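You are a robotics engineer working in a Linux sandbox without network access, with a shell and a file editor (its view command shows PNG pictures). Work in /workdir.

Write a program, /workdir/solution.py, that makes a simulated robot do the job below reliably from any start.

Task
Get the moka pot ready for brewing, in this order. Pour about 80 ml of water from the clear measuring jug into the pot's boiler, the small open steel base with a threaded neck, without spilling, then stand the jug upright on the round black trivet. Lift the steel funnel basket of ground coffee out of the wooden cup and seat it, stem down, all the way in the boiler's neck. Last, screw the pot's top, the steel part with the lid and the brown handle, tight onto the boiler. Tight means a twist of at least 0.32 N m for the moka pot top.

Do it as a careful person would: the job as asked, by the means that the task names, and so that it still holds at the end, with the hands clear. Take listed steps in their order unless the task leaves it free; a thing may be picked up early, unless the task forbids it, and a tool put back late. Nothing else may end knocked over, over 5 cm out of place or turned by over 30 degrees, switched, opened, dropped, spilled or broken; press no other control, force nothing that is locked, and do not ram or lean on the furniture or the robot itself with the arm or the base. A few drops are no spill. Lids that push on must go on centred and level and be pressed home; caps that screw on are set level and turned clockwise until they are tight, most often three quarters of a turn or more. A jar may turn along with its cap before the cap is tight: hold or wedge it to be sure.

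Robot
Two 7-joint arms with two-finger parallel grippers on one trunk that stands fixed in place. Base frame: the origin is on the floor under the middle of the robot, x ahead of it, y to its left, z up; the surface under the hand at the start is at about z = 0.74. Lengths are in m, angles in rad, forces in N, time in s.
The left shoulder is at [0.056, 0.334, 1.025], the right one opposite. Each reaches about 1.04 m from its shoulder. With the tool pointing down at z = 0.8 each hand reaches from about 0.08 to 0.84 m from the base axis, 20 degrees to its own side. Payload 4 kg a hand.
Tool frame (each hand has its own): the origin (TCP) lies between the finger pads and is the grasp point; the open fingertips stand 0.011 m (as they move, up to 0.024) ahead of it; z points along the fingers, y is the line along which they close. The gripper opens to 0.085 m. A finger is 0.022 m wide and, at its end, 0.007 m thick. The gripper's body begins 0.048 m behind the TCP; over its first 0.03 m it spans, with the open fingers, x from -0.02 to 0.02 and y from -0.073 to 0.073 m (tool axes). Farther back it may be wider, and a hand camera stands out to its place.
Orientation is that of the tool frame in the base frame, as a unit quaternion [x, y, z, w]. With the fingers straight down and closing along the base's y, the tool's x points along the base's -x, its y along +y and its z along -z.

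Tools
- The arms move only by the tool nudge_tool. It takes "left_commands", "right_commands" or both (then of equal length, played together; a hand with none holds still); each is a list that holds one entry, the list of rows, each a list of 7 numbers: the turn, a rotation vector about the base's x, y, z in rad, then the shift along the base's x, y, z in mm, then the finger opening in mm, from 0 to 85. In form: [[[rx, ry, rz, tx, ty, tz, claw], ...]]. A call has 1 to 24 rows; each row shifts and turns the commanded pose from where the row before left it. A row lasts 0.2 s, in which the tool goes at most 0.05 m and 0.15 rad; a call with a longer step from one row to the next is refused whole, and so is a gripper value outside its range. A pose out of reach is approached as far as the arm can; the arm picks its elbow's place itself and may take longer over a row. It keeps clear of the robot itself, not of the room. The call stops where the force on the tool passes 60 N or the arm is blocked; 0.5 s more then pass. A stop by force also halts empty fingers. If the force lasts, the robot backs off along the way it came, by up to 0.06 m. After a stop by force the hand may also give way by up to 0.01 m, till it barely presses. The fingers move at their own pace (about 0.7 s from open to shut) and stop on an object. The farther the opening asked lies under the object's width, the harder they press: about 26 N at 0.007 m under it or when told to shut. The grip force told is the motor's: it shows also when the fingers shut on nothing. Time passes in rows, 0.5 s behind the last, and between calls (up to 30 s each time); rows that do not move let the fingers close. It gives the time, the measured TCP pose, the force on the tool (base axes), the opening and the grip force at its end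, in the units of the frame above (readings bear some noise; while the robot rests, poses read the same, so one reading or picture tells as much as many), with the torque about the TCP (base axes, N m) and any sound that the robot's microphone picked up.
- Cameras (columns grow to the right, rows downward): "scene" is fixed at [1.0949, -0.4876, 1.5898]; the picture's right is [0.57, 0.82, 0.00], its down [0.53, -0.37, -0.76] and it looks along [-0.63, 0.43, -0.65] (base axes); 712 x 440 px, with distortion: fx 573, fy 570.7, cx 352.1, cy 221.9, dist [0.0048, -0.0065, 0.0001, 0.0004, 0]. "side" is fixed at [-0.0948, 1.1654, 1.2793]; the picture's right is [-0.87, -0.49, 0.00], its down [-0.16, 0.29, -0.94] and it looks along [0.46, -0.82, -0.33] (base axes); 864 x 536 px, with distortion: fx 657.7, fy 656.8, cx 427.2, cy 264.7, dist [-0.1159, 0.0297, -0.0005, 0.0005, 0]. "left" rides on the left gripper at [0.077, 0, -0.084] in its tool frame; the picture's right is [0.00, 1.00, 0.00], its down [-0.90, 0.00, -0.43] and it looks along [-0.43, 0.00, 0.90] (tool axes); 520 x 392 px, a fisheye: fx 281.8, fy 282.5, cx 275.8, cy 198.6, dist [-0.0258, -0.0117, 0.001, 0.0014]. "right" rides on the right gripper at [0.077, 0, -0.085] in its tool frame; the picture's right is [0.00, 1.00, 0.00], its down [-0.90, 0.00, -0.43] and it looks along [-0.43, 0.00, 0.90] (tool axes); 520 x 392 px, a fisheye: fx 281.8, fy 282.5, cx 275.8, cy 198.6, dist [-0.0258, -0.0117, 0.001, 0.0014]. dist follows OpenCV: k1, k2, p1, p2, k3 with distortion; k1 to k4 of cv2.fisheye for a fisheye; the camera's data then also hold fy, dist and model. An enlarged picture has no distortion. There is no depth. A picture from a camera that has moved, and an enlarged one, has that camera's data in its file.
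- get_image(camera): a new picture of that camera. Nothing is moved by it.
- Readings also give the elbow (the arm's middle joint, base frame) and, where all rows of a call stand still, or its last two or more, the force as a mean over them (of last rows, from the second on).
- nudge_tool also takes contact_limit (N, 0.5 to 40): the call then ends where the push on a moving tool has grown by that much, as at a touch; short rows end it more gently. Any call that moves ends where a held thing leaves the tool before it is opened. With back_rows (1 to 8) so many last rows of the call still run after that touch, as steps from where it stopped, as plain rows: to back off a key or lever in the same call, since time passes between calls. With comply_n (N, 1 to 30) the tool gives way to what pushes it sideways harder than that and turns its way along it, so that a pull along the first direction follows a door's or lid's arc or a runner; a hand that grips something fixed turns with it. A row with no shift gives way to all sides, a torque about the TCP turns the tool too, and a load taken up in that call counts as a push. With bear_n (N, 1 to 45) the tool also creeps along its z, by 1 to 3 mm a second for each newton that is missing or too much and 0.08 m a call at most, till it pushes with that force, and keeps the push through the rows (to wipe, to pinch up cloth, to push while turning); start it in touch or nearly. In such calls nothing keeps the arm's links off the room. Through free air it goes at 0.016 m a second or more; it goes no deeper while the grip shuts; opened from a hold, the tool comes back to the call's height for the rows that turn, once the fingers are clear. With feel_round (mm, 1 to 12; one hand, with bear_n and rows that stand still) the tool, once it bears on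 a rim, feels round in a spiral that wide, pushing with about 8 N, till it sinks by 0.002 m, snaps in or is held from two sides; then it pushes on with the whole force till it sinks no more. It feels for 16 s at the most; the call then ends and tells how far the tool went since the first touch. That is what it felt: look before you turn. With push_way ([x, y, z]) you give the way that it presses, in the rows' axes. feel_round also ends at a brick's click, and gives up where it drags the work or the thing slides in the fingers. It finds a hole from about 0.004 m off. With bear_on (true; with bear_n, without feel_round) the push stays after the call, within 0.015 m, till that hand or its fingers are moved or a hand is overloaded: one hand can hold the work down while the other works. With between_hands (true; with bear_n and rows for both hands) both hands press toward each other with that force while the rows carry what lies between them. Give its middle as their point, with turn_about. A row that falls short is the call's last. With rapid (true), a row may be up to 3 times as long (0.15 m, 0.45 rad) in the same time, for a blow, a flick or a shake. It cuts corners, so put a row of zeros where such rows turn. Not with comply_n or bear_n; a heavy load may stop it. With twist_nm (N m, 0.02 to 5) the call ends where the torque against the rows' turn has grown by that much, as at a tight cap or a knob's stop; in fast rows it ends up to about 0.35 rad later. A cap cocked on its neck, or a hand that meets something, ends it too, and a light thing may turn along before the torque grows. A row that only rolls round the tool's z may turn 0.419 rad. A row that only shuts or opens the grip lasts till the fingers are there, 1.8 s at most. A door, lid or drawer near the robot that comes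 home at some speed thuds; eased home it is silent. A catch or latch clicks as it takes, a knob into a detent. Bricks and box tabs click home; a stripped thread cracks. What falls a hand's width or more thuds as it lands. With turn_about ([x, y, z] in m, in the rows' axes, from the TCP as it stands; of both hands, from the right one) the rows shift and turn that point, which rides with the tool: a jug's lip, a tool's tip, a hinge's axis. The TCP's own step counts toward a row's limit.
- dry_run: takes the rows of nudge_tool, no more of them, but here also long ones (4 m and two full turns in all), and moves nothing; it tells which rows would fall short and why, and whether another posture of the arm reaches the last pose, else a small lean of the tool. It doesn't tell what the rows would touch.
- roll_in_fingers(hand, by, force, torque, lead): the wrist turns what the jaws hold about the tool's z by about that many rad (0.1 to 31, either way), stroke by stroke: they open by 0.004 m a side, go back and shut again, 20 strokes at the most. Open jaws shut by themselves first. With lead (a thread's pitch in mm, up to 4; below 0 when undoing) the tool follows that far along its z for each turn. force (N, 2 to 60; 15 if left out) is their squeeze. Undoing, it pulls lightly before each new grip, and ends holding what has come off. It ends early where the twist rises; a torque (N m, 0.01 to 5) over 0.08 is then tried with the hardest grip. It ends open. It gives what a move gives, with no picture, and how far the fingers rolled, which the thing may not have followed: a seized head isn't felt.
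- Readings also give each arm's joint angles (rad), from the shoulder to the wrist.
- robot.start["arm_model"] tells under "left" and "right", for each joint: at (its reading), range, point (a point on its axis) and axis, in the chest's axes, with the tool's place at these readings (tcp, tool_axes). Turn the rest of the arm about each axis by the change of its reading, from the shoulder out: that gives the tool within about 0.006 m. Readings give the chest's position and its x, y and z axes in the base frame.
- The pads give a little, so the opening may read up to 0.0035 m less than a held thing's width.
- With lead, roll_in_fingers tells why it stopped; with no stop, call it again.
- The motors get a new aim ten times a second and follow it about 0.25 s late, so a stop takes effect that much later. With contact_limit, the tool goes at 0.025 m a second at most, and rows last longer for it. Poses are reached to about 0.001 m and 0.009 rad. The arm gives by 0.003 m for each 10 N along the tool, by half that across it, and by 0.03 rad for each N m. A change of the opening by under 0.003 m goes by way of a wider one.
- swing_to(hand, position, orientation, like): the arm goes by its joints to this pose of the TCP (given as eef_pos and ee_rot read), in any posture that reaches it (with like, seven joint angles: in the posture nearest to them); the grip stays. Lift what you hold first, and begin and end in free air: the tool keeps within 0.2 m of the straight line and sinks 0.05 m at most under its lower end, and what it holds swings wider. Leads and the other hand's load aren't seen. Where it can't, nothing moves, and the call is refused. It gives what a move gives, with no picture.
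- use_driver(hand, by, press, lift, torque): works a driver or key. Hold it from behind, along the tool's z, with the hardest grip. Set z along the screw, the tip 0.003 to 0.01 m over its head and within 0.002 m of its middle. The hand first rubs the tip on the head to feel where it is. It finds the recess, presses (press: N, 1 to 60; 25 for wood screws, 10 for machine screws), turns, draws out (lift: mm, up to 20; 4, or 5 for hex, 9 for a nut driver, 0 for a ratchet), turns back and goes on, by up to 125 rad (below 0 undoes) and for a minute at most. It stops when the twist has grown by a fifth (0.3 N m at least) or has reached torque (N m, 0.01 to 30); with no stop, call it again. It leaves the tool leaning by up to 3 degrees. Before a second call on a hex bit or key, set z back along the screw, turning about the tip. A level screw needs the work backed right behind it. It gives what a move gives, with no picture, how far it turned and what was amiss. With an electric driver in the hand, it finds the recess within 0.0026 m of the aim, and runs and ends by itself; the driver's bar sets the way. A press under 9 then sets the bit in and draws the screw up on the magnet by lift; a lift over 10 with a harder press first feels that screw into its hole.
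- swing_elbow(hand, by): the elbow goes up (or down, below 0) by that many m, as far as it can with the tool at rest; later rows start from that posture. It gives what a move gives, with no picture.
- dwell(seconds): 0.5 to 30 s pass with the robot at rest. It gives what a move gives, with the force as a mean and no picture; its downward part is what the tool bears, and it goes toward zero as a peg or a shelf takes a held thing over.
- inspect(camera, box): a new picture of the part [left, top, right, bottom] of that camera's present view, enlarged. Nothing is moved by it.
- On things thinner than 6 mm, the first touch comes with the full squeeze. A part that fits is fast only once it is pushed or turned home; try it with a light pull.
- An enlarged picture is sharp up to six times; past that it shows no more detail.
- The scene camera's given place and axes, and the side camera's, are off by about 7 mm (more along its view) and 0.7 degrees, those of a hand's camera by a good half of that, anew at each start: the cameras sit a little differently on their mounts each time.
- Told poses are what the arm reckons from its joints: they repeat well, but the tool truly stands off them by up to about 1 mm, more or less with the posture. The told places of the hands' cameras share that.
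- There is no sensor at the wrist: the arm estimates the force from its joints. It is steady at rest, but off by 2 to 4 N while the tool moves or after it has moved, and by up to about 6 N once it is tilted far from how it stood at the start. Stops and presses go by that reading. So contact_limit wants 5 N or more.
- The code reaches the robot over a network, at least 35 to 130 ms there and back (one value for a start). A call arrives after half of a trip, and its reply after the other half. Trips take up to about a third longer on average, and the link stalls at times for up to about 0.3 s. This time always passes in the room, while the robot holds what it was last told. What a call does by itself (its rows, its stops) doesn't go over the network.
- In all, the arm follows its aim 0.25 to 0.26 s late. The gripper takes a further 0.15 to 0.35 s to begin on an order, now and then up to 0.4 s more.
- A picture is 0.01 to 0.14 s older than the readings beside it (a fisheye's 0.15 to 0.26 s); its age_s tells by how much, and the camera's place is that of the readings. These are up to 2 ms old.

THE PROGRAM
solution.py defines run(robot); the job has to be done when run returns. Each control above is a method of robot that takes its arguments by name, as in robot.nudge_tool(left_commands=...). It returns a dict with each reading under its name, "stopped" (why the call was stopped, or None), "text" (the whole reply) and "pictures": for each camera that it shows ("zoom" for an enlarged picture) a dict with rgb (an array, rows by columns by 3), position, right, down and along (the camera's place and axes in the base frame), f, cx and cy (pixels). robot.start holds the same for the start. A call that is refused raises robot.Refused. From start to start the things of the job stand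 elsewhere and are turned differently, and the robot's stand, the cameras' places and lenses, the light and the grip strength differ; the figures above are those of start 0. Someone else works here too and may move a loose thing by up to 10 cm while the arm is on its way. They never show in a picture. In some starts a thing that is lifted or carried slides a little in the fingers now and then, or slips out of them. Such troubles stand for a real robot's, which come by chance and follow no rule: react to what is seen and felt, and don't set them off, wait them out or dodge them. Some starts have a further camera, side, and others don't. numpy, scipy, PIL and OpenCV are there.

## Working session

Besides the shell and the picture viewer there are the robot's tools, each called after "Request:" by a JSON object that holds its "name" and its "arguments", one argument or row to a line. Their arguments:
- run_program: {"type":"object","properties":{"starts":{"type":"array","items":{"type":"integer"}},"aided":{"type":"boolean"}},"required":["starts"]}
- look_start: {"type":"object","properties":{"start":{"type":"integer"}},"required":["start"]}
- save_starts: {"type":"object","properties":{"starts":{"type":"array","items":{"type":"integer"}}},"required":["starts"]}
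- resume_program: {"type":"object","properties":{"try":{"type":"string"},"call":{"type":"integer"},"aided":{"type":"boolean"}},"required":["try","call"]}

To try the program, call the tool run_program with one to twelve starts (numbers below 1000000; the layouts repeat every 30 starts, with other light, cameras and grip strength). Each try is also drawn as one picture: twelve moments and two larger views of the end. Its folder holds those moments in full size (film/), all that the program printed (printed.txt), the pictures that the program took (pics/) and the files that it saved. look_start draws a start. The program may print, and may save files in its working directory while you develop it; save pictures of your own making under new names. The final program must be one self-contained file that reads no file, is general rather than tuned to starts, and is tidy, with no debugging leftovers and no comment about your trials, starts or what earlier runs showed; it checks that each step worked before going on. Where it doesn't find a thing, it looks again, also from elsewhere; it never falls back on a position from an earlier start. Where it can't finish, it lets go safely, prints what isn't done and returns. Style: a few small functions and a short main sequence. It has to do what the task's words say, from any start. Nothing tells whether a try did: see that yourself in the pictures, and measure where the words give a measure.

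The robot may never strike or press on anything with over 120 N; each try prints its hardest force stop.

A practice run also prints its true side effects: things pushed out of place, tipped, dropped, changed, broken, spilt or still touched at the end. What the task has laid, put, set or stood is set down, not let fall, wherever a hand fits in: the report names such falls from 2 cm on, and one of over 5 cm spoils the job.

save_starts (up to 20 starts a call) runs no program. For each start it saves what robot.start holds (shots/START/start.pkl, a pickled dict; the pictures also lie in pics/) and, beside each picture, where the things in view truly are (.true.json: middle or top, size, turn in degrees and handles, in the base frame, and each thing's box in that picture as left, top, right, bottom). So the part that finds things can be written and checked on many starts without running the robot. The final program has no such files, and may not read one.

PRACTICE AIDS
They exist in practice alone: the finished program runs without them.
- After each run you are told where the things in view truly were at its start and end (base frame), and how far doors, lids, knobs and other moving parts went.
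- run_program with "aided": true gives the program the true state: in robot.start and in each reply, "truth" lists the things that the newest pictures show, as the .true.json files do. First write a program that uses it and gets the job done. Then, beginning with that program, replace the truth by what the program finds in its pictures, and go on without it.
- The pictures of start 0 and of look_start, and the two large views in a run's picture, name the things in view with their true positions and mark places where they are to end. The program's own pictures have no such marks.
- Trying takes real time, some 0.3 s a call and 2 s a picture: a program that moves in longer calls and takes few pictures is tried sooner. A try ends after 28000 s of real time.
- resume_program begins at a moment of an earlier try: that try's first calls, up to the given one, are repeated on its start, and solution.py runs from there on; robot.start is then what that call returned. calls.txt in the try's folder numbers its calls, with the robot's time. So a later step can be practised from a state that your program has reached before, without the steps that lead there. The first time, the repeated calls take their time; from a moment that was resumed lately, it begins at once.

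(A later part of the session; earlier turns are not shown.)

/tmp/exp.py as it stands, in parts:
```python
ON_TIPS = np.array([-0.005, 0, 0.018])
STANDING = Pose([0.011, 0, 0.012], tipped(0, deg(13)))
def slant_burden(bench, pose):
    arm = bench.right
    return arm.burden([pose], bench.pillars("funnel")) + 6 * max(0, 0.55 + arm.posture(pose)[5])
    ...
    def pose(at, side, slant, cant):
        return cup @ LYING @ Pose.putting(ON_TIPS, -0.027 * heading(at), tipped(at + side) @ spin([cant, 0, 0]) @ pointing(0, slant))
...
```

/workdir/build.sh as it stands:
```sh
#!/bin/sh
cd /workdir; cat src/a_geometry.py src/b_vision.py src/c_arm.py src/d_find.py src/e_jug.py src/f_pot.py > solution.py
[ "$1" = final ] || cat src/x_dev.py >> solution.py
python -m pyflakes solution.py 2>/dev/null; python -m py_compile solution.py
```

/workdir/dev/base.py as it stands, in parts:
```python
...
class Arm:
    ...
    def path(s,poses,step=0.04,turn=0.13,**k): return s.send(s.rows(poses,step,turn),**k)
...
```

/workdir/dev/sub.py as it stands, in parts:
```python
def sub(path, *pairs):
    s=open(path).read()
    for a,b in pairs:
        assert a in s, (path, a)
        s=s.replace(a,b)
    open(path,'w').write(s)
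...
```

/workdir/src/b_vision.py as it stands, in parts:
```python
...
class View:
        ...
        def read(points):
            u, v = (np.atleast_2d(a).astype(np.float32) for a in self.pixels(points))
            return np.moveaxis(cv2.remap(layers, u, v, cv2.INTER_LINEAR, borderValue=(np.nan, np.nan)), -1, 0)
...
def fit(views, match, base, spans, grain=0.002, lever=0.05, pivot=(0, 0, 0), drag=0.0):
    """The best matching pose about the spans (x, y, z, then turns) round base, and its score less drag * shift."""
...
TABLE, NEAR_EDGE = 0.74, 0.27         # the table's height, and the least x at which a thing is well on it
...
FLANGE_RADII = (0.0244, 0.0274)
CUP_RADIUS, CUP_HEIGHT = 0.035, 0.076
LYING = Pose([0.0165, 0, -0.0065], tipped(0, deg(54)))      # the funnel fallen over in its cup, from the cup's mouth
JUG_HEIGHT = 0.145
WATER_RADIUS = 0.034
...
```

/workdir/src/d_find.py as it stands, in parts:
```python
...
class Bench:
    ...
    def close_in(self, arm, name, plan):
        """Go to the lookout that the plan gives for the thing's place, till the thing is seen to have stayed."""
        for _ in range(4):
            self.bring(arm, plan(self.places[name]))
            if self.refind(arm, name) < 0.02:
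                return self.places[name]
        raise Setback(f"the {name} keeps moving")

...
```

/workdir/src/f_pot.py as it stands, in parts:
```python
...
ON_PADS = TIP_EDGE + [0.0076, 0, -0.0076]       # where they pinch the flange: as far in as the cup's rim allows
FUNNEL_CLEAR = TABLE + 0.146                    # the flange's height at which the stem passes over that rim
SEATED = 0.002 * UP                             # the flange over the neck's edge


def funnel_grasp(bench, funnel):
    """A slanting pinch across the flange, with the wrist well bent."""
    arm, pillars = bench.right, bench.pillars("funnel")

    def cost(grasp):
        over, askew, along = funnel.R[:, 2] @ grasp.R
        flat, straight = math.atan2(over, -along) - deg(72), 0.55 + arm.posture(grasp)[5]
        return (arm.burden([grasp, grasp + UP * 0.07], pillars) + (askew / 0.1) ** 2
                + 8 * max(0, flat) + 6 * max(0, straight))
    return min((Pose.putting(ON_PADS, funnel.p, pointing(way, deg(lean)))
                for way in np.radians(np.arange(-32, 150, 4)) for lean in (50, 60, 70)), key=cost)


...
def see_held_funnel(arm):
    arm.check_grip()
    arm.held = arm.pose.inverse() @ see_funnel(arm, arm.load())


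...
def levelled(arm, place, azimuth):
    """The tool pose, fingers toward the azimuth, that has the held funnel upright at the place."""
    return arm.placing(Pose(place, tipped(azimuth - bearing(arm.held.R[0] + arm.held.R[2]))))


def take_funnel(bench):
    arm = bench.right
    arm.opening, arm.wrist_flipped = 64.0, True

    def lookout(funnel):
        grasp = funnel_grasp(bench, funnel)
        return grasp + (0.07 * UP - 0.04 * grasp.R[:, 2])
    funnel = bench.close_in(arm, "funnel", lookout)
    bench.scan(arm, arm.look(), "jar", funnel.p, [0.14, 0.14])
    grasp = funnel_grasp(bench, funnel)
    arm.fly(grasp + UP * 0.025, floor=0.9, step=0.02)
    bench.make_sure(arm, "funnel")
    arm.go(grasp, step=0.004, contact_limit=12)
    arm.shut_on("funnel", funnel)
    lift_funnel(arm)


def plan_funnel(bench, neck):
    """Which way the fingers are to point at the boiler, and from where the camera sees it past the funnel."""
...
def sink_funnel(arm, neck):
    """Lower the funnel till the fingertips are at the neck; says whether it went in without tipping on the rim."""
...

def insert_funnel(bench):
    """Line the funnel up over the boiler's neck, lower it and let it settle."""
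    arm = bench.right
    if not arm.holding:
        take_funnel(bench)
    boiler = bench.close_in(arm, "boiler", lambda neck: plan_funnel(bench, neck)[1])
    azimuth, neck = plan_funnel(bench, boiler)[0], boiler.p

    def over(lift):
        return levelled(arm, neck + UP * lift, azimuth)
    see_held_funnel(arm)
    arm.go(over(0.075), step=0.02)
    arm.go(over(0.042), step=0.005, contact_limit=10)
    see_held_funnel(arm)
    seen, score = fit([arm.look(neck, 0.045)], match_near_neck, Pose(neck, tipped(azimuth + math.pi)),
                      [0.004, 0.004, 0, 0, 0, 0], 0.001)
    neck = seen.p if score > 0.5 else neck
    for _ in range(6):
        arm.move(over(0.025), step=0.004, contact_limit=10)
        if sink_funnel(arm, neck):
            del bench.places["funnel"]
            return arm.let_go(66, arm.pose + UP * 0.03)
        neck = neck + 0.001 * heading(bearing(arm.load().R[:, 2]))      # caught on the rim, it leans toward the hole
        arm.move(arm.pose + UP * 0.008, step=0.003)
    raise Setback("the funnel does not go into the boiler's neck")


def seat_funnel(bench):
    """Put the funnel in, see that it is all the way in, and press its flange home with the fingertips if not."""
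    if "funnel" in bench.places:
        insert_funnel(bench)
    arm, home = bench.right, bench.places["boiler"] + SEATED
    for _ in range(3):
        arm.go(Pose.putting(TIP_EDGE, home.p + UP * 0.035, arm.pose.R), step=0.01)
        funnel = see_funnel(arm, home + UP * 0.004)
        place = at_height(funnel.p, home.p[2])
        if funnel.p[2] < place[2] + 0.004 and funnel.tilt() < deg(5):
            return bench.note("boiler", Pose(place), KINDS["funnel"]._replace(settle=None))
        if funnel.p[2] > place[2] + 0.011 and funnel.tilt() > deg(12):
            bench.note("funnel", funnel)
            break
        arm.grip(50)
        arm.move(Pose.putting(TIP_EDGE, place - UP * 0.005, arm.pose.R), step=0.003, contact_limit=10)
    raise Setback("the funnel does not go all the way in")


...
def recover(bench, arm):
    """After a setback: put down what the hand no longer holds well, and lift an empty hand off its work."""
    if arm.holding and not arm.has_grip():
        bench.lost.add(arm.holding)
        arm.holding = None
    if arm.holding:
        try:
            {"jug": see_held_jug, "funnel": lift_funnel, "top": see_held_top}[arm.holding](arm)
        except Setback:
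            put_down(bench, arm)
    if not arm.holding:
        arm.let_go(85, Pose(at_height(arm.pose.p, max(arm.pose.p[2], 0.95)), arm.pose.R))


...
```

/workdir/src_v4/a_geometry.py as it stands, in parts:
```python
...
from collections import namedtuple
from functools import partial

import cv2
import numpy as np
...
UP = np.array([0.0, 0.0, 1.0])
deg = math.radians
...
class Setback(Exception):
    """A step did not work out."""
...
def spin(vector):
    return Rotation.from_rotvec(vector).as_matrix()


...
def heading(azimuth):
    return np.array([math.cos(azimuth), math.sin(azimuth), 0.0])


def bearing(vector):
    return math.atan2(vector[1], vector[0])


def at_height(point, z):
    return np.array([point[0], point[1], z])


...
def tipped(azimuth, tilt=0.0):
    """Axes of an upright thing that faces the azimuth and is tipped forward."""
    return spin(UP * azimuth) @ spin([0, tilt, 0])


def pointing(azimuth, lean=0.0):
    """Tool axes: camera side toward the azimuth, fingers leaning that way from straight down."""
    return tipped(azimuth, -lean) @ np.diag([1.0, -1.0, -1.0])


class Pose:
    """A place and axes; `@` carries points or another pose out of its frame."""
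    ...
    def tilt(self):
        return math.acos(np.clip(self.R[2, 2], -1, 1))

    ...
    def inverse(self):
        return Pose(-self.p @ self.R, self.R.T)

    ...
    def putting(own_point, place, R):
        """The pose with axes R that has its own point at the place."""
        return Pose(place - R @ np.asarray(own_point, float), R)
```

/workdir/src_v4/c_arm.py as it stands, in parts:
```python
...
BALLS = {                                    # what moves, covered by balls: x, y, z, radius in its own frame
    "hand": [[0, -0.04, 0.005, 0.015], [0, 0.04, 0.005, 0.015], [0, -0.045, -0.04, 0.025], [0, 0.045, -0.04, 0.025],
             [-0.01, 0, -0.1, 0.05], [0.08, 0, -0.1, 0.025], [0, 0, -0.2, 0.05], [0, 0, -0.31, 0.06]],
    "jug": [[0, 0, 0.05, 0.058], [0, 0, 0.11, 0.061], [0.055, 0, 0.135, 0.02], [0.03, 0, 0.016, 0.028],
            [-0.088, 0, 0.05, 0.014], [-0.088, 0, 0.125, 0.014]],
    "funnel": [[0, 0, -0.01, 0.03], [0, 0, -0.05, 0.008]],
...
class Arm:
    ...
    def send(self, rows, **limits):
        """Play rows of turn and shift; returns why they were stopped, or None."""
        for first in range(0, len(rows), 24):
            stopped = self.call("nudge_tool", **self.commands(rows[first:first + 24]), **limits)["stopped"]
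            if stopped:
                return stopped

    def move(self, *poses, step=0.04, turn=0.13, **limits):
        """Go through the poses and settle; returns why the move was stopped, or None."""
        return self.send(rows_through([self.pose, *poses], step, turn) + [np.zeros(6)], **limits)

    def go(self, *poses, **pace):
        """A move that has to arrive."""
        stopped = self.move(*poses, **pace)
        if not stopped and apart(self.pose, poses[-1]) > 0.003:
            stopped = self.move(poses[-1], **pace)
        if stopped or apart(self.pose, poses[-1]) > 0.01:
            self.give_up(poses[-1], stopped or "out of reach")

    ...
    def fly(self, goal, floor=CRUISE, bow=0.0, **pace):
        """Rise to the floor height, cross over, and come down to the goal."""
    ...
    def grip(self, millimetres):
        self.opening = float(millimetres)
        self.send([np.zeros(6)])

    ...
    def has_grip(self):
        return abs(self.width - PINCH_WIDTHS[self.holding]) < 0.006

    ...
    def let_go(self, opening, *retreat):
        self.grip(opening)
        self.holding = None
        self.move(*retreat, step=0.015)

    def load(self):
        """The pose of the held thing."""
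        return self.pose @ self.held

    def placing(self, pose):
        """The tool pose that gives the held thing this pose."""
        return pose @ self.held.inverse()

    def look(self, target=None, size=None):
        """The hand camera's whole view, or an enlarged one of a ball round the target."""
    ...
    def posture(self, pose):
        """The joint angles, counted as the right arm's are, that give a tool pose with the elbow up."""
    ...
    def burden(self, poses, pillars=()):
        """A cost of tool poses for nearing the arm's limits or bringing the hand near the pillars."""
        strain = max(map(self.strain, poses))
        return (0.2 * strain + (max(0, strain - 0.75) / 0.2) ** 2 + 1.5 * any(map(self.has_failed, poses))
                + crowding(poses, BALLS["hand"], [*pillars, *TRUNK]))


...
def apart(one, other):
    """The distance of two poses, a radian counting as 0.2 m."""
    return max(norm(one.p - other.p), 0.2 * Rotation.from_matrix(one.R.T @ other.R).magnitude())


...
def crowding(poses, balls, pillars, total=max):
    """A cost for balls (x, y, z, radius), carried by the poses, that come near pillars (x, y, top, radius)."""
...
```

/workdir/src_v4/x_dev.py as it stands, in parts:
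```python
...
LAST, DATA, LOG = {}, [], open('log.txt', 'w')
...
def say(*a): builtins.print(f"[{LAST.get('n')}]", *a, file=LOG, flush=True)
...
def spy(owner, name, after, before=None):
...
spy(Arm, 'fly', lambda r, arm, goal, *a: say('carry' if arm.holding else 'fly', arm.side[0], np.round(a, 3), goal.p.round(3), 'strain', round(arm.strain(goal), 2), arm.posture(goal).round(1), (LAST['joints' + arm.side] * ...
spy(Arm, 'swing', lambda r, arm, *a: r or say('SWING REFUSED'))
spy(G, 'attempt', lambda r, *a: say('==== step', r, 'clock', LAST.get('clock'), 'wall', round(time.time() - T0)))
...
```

View /tmp/m.png

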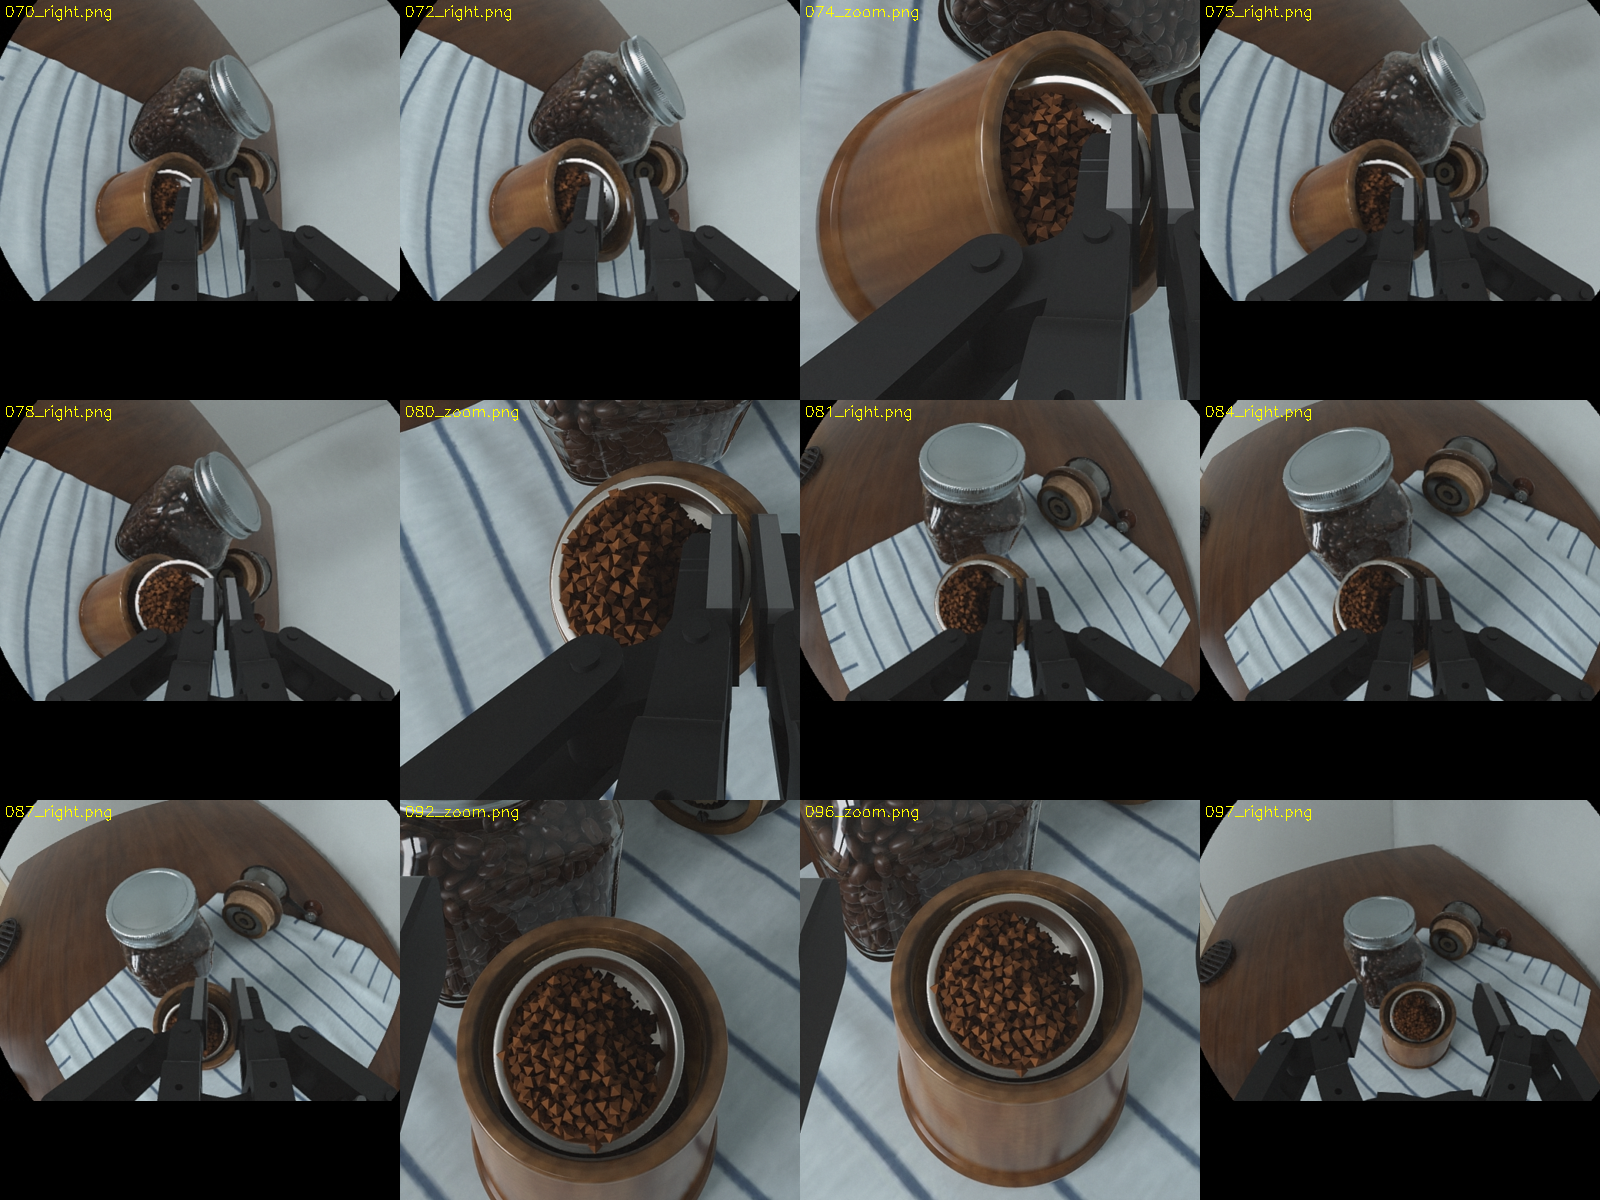

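```bash
cd /workdir; grep -h "SINK" runs/045_*/log.txt | cut -c1-160 | awk '{print}' | head -40; echo; grep -n -A60 "confirm r funnel" runs/045_start321/log.txt | grep -E "funnel in hand|SINK|confirm|STOP|seated|  at" | cut -c1-170 | head -50
```

```text
[182] SINK True aim [-0.4 -0.3] is [ 0.8 -0.3 13.2] tilt [-1.1 -0.7]
[187] SINK True aim [-0.1 -0.4] is [ 0.8  0.2 13.4] tilt [-0.8  0. ]
[184] SINK True aim [ 0.3 -0.1] is [ 0.3  0.1 13.3] tilt [-0.6 -0.5]
[190] SINK True aim [-0.2 -0.5] is [ 0.3  0.3 13.7] tilt [-0.2 -0.3]
[181] SINK True aim [ 0.8 -0.4] is [-0.1  0.  13.6] tilt [-0.9  0.5]
[192] SINK True aim [ 0.5 -0.3] is [ 0.1 -0.3 11.7] tilt [-1.4 -0.2]
[191] SINK True aim [ 0.4 -0.1] is [ 0.3 -0.2 15.4] tilt [-0.8  0.4]
[190] SINK True aim [ 1.3 -1.4] is [ 0.2 -0.  14.5] tilt [-0.5  0.2]
[201] SINK True aim [-0.  -0.9] is [ 0.2 -0.2 14.6] tilt [-0.4 -0.4]
[180] SINK False aim [ 0.5 -0.3] is [ 0.7  0.2 18.4] tilt [ 8.  -0.2]
[184] SINK False aim [ 1.5 -0.4] is [ 0.1 -0.  17. ] tilt [-9.9 -0.2]
[188] SINK False aim [ 0.5 -0.4] is [ 0.4  0.3 17.6] tilt [ 9.8 -0.5]
[192] SINK False aim [ 1.5 -0.4] is [ 0.2 -0.2 24. ] tilt [-13.  -2.]
[196] SINK False aim [ 0.6 -0.5] is [ 0.8  0.1 17.3] tilt [14.8 -0.6]
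[200] SINK False aim [ 1.6 -0.6] is [ 0.5  0.4 17.4] tilt [-8.4 -0.6]
[218] SINK True aim [ 0.3 -0.5] is [ 0.   0.8 15.7] tilt [-0.9  0. ]

81:[159] confirm r funnel True [0.51, 0.87, 0.87] err [ 0.   0.4 -0. ] -1 [0.797 0.057]
82-[161] confirm r jar True [0.9] err [ 0.2 -0.4  0. ] 0 [0.781 0.158]
85-[168] funnel in hand 0.77 [-3.9  0.8 13.2] [ 0.935  0.093 -0.342] tilt 11.5 true 12 err [ 0.3  0.8 -1.3]
87-[172] confirm r boiler True [0.5] err [0.4 0.1 0. ] 0 [ 0.366 -0.065]
88-[173] funnel in hand 0.84 [-4.   0.4 13.5] [ 0.93   0.104 -0.353] tilt 1.3 true 0 err [-0.2  0.6 -1.7]
89-[175]   at [ 0.   0.1 42.4] [-0.  1.  4.] [-0.73  0.19  0.02] 0.0547
90-[176] funnel in hand 0.84 [-4.   0.5 13.3] [ 0.932  0.098 -0.35 ] tilt 0.7 true 1 err [-0.2  0.9 -1. ]
91-[178]   at [ 0.4  0.1 25.3] [0. 2. 2.] [-0.44  0.21  0.1 ] 0.0547
92-[179]   at [ 0.1  1.3 18.5] [-0.  3.  5.] [-0.61  0.17  0.08] 0.0547
93-[180] funnel in hand 0.81 [-4.1  0.4 13.3] [ 0.972  0.101 -0.212] tilt 8.0 true 9 err [ 0.6  1.3 -1.8]
94-[180] SINK False aim [ 0.5 -0.3] is [ 0.7  0.2 18.4] tilt [ 8.  -0.2]
95-[182]   at [ 0.7  0.6 24.9] [-1.  1.  2.] [-0.51  0.24 -0.12] 0.0547
97-[183]   at [ 0.5  1.6 16.7] [1. 0. 3.] [-0.72  0.33  0.1 ] 0.0547
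98-[184] funnel in hand 0.86 [-3.7  0.2 13.4] [ 0.92   0.098 -0.379] tilt 9.9 true 9 err [ 0.   1.7 -1. ]
99-[184] SINK False aim [ 1.5 -0.4] is [ 0.1 -0.  17. ] tilt [-9.9 -0.2]
100-[186]   at [ 1.1  0.3 25.1] [-1.  0.  2.] [-0.45  0.33 -0.08] 0.0547
101-[187]   at [-0.2  1.7 18.7] [-0.  2.  4.] [-0.6   0.15 -0.06] 0.0547
102-[188] funnel in hand 0.8 [-5.1  0.2 13.1] [ 0.971  0.116 -0.207] tilt 9.8 true 10 err [ 0.5  1.1 -1.5]
103-[188] SINK False aim [ 0.5 -0.4] is [ 0.4  0.3 17.6] tilt [ 9.8 -0.5]
104-[190]   at [ 1.3  1.3 25.2] [-1.  2.  1.] [-0.56  0.26 -0.03] 0.0547
105-[191]   ! STOPPED right nudge_tool stopped in row 4 (right hand): touch
106-[191]   at [ 0.4  1.3 22.3] [1. 1. 2.] [-0.49  0.31  0.21] 0.0544
107-[192] funnel in hand 0.85 [-3.3  0.6 13.1] [ 0.894  0.138 -0.426] tilt 13.3 true 12 err [ 0.4  1.3 -0.7]
108-[192] SINK False aim [ 1.5 -0.4] is [ 0.2 -0.2 24. ] tilt [-13.  -2.]
109-[194]   at [ 0.6  0.2 25.3] [0. 2. 4.] [-0.62  0.27  0.05] 0.0544
111-[195]   at [ 0.4  1.1 16.7] [1. 1. 3.] [-0.47  0.32  0.16] 0.0544
112-[196] funnel in hand 0.79 [-2.6  0.7 13. ] [ 0.971  0.161 -0.174] tilt 15.0 true 16 err [ 0.8  1.  -1.2]
113-[196] SINK False aim [ 0.6 -0.5] is [ 0.8  0.1 17.3] tilt [14.8 -0.6]
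114-[198]   at [ 0.8  1.3 24.9] [0. 1. 3.] [-0.69  0.3   0.11] 0.0544
115-[199]   at [-0.1  2.4 17.1] [0. 1. 2.] [-0.58  0.21  0.1 ] 0.0544
116-[200] funnel in hand 0.83 [-2.4  0.8 12.5] [ 0.933  0.164 -0.32 ] tilt 8.5 true 8 err [ 1.   1.4 -0.7]
117-[200] SINK False aim [ 1.6 -0.6] is [ 0.5  0.4 17.4] tilt [-8.4 -0.6]
119-[205] funnel in hand 0.82 [-3.5  0.3 10.9] [ 0.926  0.173 -0.335] tilt 9.4 true 9 err [ 0.7  0.7 -1. ]
121-[208] confirm r boiler True [0.53] err [0.  0.7 0. ] 0 [ 0.366 -0.061]
122-[209] funnel in hand 0.82 [-3.2  0.3 11.2] [ 0.928  0.17  -0.33 ] tilt 0.3 true 1 err [-0.1  1.3 -0.6]
123-[211]   at [ 0.4 -0.3 41.9] [0. 1. 2.] [-0.52  0.22  0.16] 0.0537
124-[212] funnel in hand 0.82 [-3.7  0.6 11.3] [ 0.927  0.167 -0.336] tilt 0.5 true 0 err [ 0.8  0.7 -1. ]
125-[214]   at [ 0.2  0.  25. ] [0. 2. 3.] [-0.69  0.24  0.15] 0.0537
126-[215]   at [ 1.3  0.5 17.6] [0. 2. 1.] [-0.47  0.15  0.09] 0.0537
127-[216] funnel in hand 0.82 [-3.4  0.6 11.2] [ 0.926  0.173 -0.335] tilt 0.5 true 0 err [ 0.1  1.4 -1.6]
128-[217]   at [-0.1  0.7 16. ] [ 0. -1.  9.] [-0.42  0.38  0.06] 0.0537
129-[218] funnel in hand 0.82 [-3.7  0.3 10.9] [ 0.926  0.165 -0.34 ] tilt 0.9 true 0 err [ 0.6  1.5 -0.8]
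130-[218] SINK True aim [ 0.3 -0.5] is [ 0.   0.8 15.7] tilt [-0.9  0. ]
131-[222] seated? 0.83 [-0.2 -0.4 -3.6] 0.9 [0.365, -0.062, 0.775] 0
135-[227] confirm r top True [0.82, 0.6] err [ 0.6  0.6 -0. ] 94 [ 0.581 -0.199]
140-[237] confirm r boiler True [0.86] err [0.2 0.2 2. ] 0 [ 0.366 -0.062]
```

```bash
cd /workdir; cp -r src src_v5; cat dev/sub.py; python - <<'EOF'
import re
p='src/f_pot.py'; s=open(p).read()
def rep(a,b):
    global s
    assert s.count(a)==1,(s.count(a),a); s=s.replace(a,b)
rep('''FUNNEL_CLEAR = TABLE + 0.146                    # the flange's height at which the stem passes over that rim
''','''ON_TIPS = np.array([-0.005, 0, 0.018])          # where they pinch only its lip
FUNNEL_CLEAR = TABLE + 0.146                    # the flange's height at which the stem passes over the cup's rim
''')
rep('''def funnel_grasp(bench, funnel):
    """A slanting pinch across the flange, with the wrist well bent."""
    arm, pillars = bench.right, bench.pillars("funnel")

    def cost(grasp):
        over, askew, along = funnel.R[:, 2] @ grasp.R
        flat, straight = math.atan2(over, -along) - deg(72), 0.55 + arm.posture(grasp)[5]
        return (arm.burden([grasp, grasp + UP * 0.07], pillars) + (askew / 0.1) ** 2
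                + 8 * max(0, flat) + 6 * max(0, straight))
    return min((Pose.putting(ON_PADS, funnel.p, pointing(way, deg(lean)))
                for way in np.radians(np.arange(-32, 150, 4)) for lean in (50, 60, 70)), key=cost)
''','''def slant_burden(bench, pose, lift):
    """The cost of a slanting tool pose at the cup, which wants the wrist well bent, and of a lift from there."""
    arm = bench.right
    return arm.burden([pose, pose + UP * lift], bench.pillars("funnel")) + 6 * max(0, 0.55 + arm.posture(pose)[5])


def funnel_grasp(bench, funnel):
    """A slanting pinch across the flange."""
    def cost(grasp):
        over, askew, along = funnel.R[:, 2] @ grasp.R
        return slant_burden(bench, grasp, 0.07) + (askew / 0.1) ** 2 + 8 * max(0, math.atan2(over, -along) - deg(72))
    return min((Pose.putting(ON_PADS, funnel.p, pointing(way, deg(lean)))
                for way in np.radians(np.arange(-32, 150, 4)) for lean in (50, 60, 70)), key=cost)


def lip_grasp(bench, cup):
    """A slanting pinch on the raised lip of the funnel that lies in the cup."""
    plans = []
    for angles in product(range(-45, 46, 15), (-90, 90), (40, 50, 60), range(-30, 31, 15)):
        off_top, side, slant, cant = np.radians(angles)
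        R = tipped(off_top + side) @ spin([cant, 0, 0]) @ pointing(0, slant)
        grasp = cup @ LYING @ Pose.putting(ON_TIPS, -FLANGE_RADII[1] * heading(off_top), R)
        plans.append((slant_burden(bench, grasp, 0.03) + 0.3 * crowding([grasp], BALLS["hand"][2:], [[*cup.p, 0.04]])
                      + off_top ** 2 + 4 * cant ** 2 + 4 * (slant - 0.8) ** 2, grasp))
    return min(plans, key=lambda plan: plan[0])[1]


def stand_funnel_up(bench):
    """If the funnel has fallen over in its cup, lift it by its lip and lean it on the cup's rim again."""
    arm, mouth = bench.right, Pose(at_height(bench.places["funnel"].p, TABLE + CUP_HEIGHT))
    cup, score = fit([arm.look(mouth.p, 0.07)], match_lying_funnel, mouth, [0.026, 0.026, 0, 0, 0, math.pi], lever=0.02)
    if score < 0.5:
        return
    bench.lost.discard("funnel")
    grasp, lying = lip_grasp(bench, cup), cup @ LYING
    arm.opening = 18.0
    arm.fly(grasp + 0.025 * lying.R[:, 2], floor=0.9, step=0.02)
    arm.go(grasp, step=0.004, contact_limit=12)
    arm.grip(0)
    if 0.002 < arm.width < 0.009:
        arm.held, turns = arm.pose.inverse() @ lying, [Pose(R=tipped(deg(angle))) for angle in range(0, 360, 15)]
        stand = min((arm.placing(cup @ way @ STANDING @ turn) for way in turns for turn in turns),
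                    key=lambda pose: slant_burden(bench, pose, 0.025) + 10 * apart(pose, arm.pose))
        arm.move(arm.pose + UP * 0.028, stand + UP * 0.025, step=0.006, turn=0.07)
        arm.move(stand, step=0.003, contact_limit=10)
        bench.places["funnel"] = arm.load()
    arm.let_go(14, arm.pose + UP * 0.05)
''')
rep('''    funnel = bench.close_in(arm, "funnel", lookout)
''','''    try:
        funnel = bench.close_in(arm, "funnel", lookout)
    except Setback:
        stand_funnel_up(bench)
        raise
''')
a=s.index('def insert_funnel'); b=s.index('def seat_funnel')
s=s[:a]+'''def lower_funnel(arm, neck, azimuth):
    """Lower the funnel into the neck from just above it, moving over a little whenever it catches on the rim."""
    arm.go(levelled(arm, neck + UP * 0.042, azimuth), step=0.005, contact_limit=10)
    see_held_funnel(arm)
    seen, score = fit([arm.look(neck, 0.045)], match_near_neck, Pose(neck, tipped(azimuth + math.pi)),
                      [0.004, 0.004, 0, 0, 0, 0], 0.001)
    neck = seen.p if score > 0.5 else neck
    for shift in 0.001 * 0.7 ** np.arange(5):
        arm.move(levelled(arm, neck + UP * 0.025, azimuth), step=0.004, contact_limit=10)
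        if sink_funnel(arm, neck):
            return
        neck = neck + shift * heading(bearing(arm.load().R[:, 2]))      # caught on the rim, it leans toward the hole
        arm.move(arm.pose + UP * 0.008, step=0.003)
    raise Setback("the funnel does not go into the boiler's neck")


def insert_funnel(bench):
    """Line the funnel up over the boiler's neck, lower it and let it settle."""
    arm = bench.right
    if not arm.holding:
        take_funnel(bench)
    boiler = bench.close_in(arm, "boiler", lambda neck: plan_funnel(bench, neck)[1])
    azimuth = plan_funnel(bench, boiler)[0]
    see_held_funnel(arm)
    arm.go(levelled(arm, boiler.p + UP * 0.075, azimuth), step=0.02)
    try:
        lower_funnel(arm, boiler.p, azimuth)
    except Setback:
        if arm.has_grip():          # if not, it has slipped out over the neck, and is looked for there
            raise
    del bench.places["funnel"]
    arm.let_go(66, arm.pose + UP * 0.03)


'''+s[b:]
rep('''        bench.lost.add(arm.holding)
        arm.holding = None
''','''        arm.holding = None
''')
open(p,'w').write(s)
p='src/b_vision.py'; s=open(p).read()
rep('''LYING = Pose([0.0165, 0, -0.0065], tipped(0, deg(54)))      # the funnel fallen over in its cup, from the cup's mouth
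''','''STANDING = Pose([0.011, 0, 0.012], tipped(0, deg(13)))      # the funnel's flange from the cup's mouth: on the rim,
LYING = Pose([0.0165, 0, -0.0065], tipped(0, deg(54)))      # and fallen over inside
''')
open(p,'w').write(s)
p='src/a_geometry.py'; s=open(p).read()
rep('from functools import partial\n','from functools import partial\nfrom itertools import product\n')
open(p,'w').write(s)
EOF
./build.sh; grep -n "STOP\|carry\|funnel in hand\|PRINT" runs/045_start314/log.txt | sed -n '/funnel/,$p' | head -8 | cut -c1-200; sed -n '195,215p' runs/045_start314/calls.txt | cut -c1-120;  sed -n '165,182p' runs/045_start32/calls.txt | cut -c1-120; grep -n "confirm r boiler" runs/045_start314/log.txt runs/045_start32/log.txt | cut -c1-200; grep -h "mount" runs/045_start314/log.txt runs/045_start32/log.txt runs/037_start311/log.txt
```

```text
def sub(path, *pairs):
    s=open(path).read()
    for a,b in pairs:
        assert a in s, (path, a)
        s=s.replace(a,b)
    open(path,'w').write(s)
def between(path, a, b):
    s=open(path).read(); i=s.index(a); return s[i:s.index(b,i)]
96:[192] funnel in hand 0.8 [-4.3  0.4 12.5] [ 0.985  0.073 -0.157] tilt 11.4 true 12 err [ 0.4  0.2 -0.9]
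97:[194]   ! STOPPED right nudge_tool stopped in row 7 (right hand): the held thing left the tool
99:[194] PRINT Setback: the right hand does not get where it should (stopped in row 7 (right hand): the held thing left the tool; the commanded pose is now the measured one) None
111:[218] PRINT Setback: could not find the funnel None
123:[241] PRINT Setback: could not find the funnel None
134:[263] PRINT Setback: could not find the funnel None
138:[269] PRINT Not done: seating the funnel in the boiler, screwing the top on
195 263.1 s nudge_tool
196 264.0 s nudge_tool
197 266.0 s nudge_tool
198 267.3 s nudge_tool
199 269.3 s nudge_tool
200 275.1 s swing_to
201 275.1 s get_image
202 281.7 s swing_to
203 281.7 s get_image
204 284.5 s swing_to
205 284.5 s get_image
206 287.0 s swing_to
207 287.0 s get_image
208 287.5 s inspect
209 292.2 s swing_to
210 292.3 s get_image
211 296.9 s swing_to
212 296.9 s get_image
213 302.9 s swing_to
214 302.9 s get_image
215 308.4 s swing_to
165 249.6 s nudge_tool
166 249.6 s inspect
167 251.8 s nudge_tool
168 253.7 s nudge_tool
169 255.7 s nudge_tool
170 257.2 s nudge_tool
171 258.2 s nudge_tool
172 260.0 s nudge_tool
173 261.5 s nudge_tool
174 263.3 s nudge_tool
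175 270.8 s swing_to
176 270.9 s get_image
177 277.4 s swing_to
178 277.5 s get_image
179 280.3 s swing_to
180 280.4 s get_image
181 280.8 s inspect
182 283.0 s swing_to
runs/045_start314/log.txt:2:[4] confirm r boiler True [0.7] err [1.  1.4 0. ] 0 [0.394 0.108]
runs/045_start314/log.txt:28:[54] confirm r boiler True [0.81, 0.82, 0.77] err [ 0.1 -0.5  0. ] 0 [0.393 0.106]
runs/045_start32/log.txt:2:[4] confirm r boiler True [0.67] err [ 3.4 -2.5  0. ] 0 [0.539 0.122]
runs/045_start32/log.txt:28:[54] confirm r boiler True [0.83, 0.83, 0.83] err [-0.2  0.7  0. ] 0 [0.536 0.126]
[32] mount [ 0.3 -1.3 -0.9] [ 0.09 -0.22  0.06] 0.3
[53] mount [0.7 1.8 3.3] [-0.02  0.04  0.05] 0.5
[33] mount [-6.9 -0.1  2.5] [ 0.1  -0.17 -0.05] 0.5
[53] mount [-0.2  5.3 -3.7] [-0.    0.16 -0.  ] 0.3
[32] mount [-1.8  1.8 -0.1] [-0.18  0.02  0.3 ] 0.2
```

```bash
cd /workdir; python - <<'EOF'
import sys; sys.path.insert(0,'dev')
from sub import *
sub('src/c_arm.py',('''            if stopped:
                return stopped

    def move''','''            if stopped and "left the tool" in stopped:
                raise Setback(f"the {self.holding or 'work'} has slipped out of the fingers")
            if stopped:
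                return stopped

    def move'''))
sub('src/x_dev.py',('''spy(Arm, 'swing',''','''spy(G, 'lip_grasp', lambda r, b, cup: say('LYING', LAST['score'], cup.p, round(math.degrees(bearing(cup.R[:, 0]))), 'way', round(math.degrees(bearing(r.R[:, 2]))), 'lean', round(180 - math.degrees(r.tilt()))))
spy(Arm, 'swing','''))
EOF
grep -h "left the tool" runs/*/log.txt | grep STOPPED | wc -l; grep -l "left the tool" runs/*/log.txt; ./build.sh
```

```text
13
runs/028_start32/log.txt
runs/028_start40/log.txt
runs/028_start47/log.txt
runs/031_start47/log.txt
runs/031_start67/log.txt
runs/035_start32/log.txt
runs/035_start40/log.txt
runs/036_start303/log.txt
runs/036_start32/log.txt
runs/037_start304/log.txt
runs/037_start305/log.txt
runs/045_start314/log.txt
runs/045_start32/log.txt
```

Request:
{"name": "run_program", "arguments": {
  "starts": [314,32],
  "aided": true
}}

```text
start 314: the program ran to its end; ended at 471 s after 324 calls; force stops 0; side effects: none; picture: runs/048_start314/film.png
truly, at the start (base frame, m): measuring jug middle [0.377, -0.282, 0.812], turned -65.0 degrees; moka boiler middle [0.39, 0.105, 0.771], turned -144.0 degrees; trivet top [0.335, 0.518, 0.754], turned -92.0 degrees; coffee funnel basket middle [0.792, 0.154, 0.8], turned -33.0 degrees; moka boiler neck top [0.393, 0.107, 0.746], turned -18.0 degrees; moka pot lid middle [0.58, -0.1, 0.836], turned to -0.0 degrees (shut 0.0, open 112.0); moka pot top middle [0.58, -0.081, 0.787], turned -90.0 degrees; trivet middle [0.335, 0.518, 0.747], turned -92.0 degrees; steel measuring spoon middle [0.587, -0.283, 0.743], turned 75.0 degrees; jar lid middle [0.781, 0.258, 0.863], turned 8.0 degrees
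truly, at the end (base frame, m): measuring jug middle [0.329, 0.502, 0.827], turned -105.0 degrees; moka boiler middle [0.408, 0.113, 0.771], turned 125.0 degrees; trivet top [0.335, 0.518, 0.754], turned -92.0 degrees; coffee funnel basket middle [0.41, 0.11, 0.775], turned -89.0 degrees; moka boiler neck top [0.41, 0.11, 0.746], turned -109.0 degrees; trivet middle [0.335, 0.518, 0.747], turned -92.0 degrees
truly, parts that move: moka pot lid turns from 0 (shut) to 112 (open) degrees: -0 at the start, -0 to -0 on the way, -0 at the end; frother switch slides from 0 (shut) to 8 (open) mm: 0 at the start, 0 to 0 on the way, 0 at the end; frother whisk turns from 0 (shut) to 360 (open) degrees: -0 at the start, -0 to -0 on the way, -0 at the end; mill crank turns from 0 (shut) to 360 (open) degrees: -0 at the start, -0 to -0 on the way, -0 at the end
Setback: the jug has slid far in the fingers
The boiler holds about 84 ml of water.
Setback: the funnel does not go into the boiler's neck
The moka pot is ready.

start 32: the program ran to its end; ended at 438 s after 295 calls; force stops 0; side effects: none; picture: runs/048_start32/film.png
truly, at the start (base frame, m): measuring jug middle [0.444, -0.148, 0.812], turned -172.0 degrees; moka boiler middle [0.535, 0.122, 0.771], turned -100.0 degrees; trivet top [0.393, 0.114, 0.754], turned -93.0 degrees; coffee funnel basket middle [0.842, 0.104, 0.8], turned -33.0 degrees; moka boiler neck top [0.536, 0.125, 0.746], turned 26.0 degrees; moka pot lid middle [0.63, -0.15, 0.836], turned to -0.0 degrees (shut 0.0, open 112.0); moka pot top middle [0.63, -0.131, 0.787], turned -90.0 degrees; trivet middle [0.393, 0.114, 0.747], turned -93.0 degrees
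truly, at the end (base frame, m): measuring jug middle [0.383, 0.096, 0.827], turned -91.0 degrees; moka boiler middle [0.541, 0.131, 0.771], turned -150.0 degrees; trivet top [0.393, 0.114, 0.754], turned -93.0 degrees; coffee funnel basket middle [0.545, 0.132, 0.775], turned 35.0 degrees; moka boiler neck top [0.544, 0.133, 0.746], turned -23.0 degrees
truly, parts that move: moka pot lid turns from 0 (shut) to 112 (open) degrees: -0 at the start, -0 to -0 on the way, -0 at the end; frother switch slides from 0 (shut) to 8 (open) mm: 0 at the start, 0 to 0 on the way, 0 at the end; frother whisk turns from 0 (shut) to 360 (open) degrees: -0 at the start, -0 to -0 on the way, -0 at the end; mill crank turns from 0 (shut) to 360 (open) degrees: -0 at the start, -0 to -0 on the way, -0 at the end
The boiler holds about 81 ml of water.
Setback: the funnel has slipped out of the fingers
Setback: lost sight of the funnel
The moka pot is ready.
```

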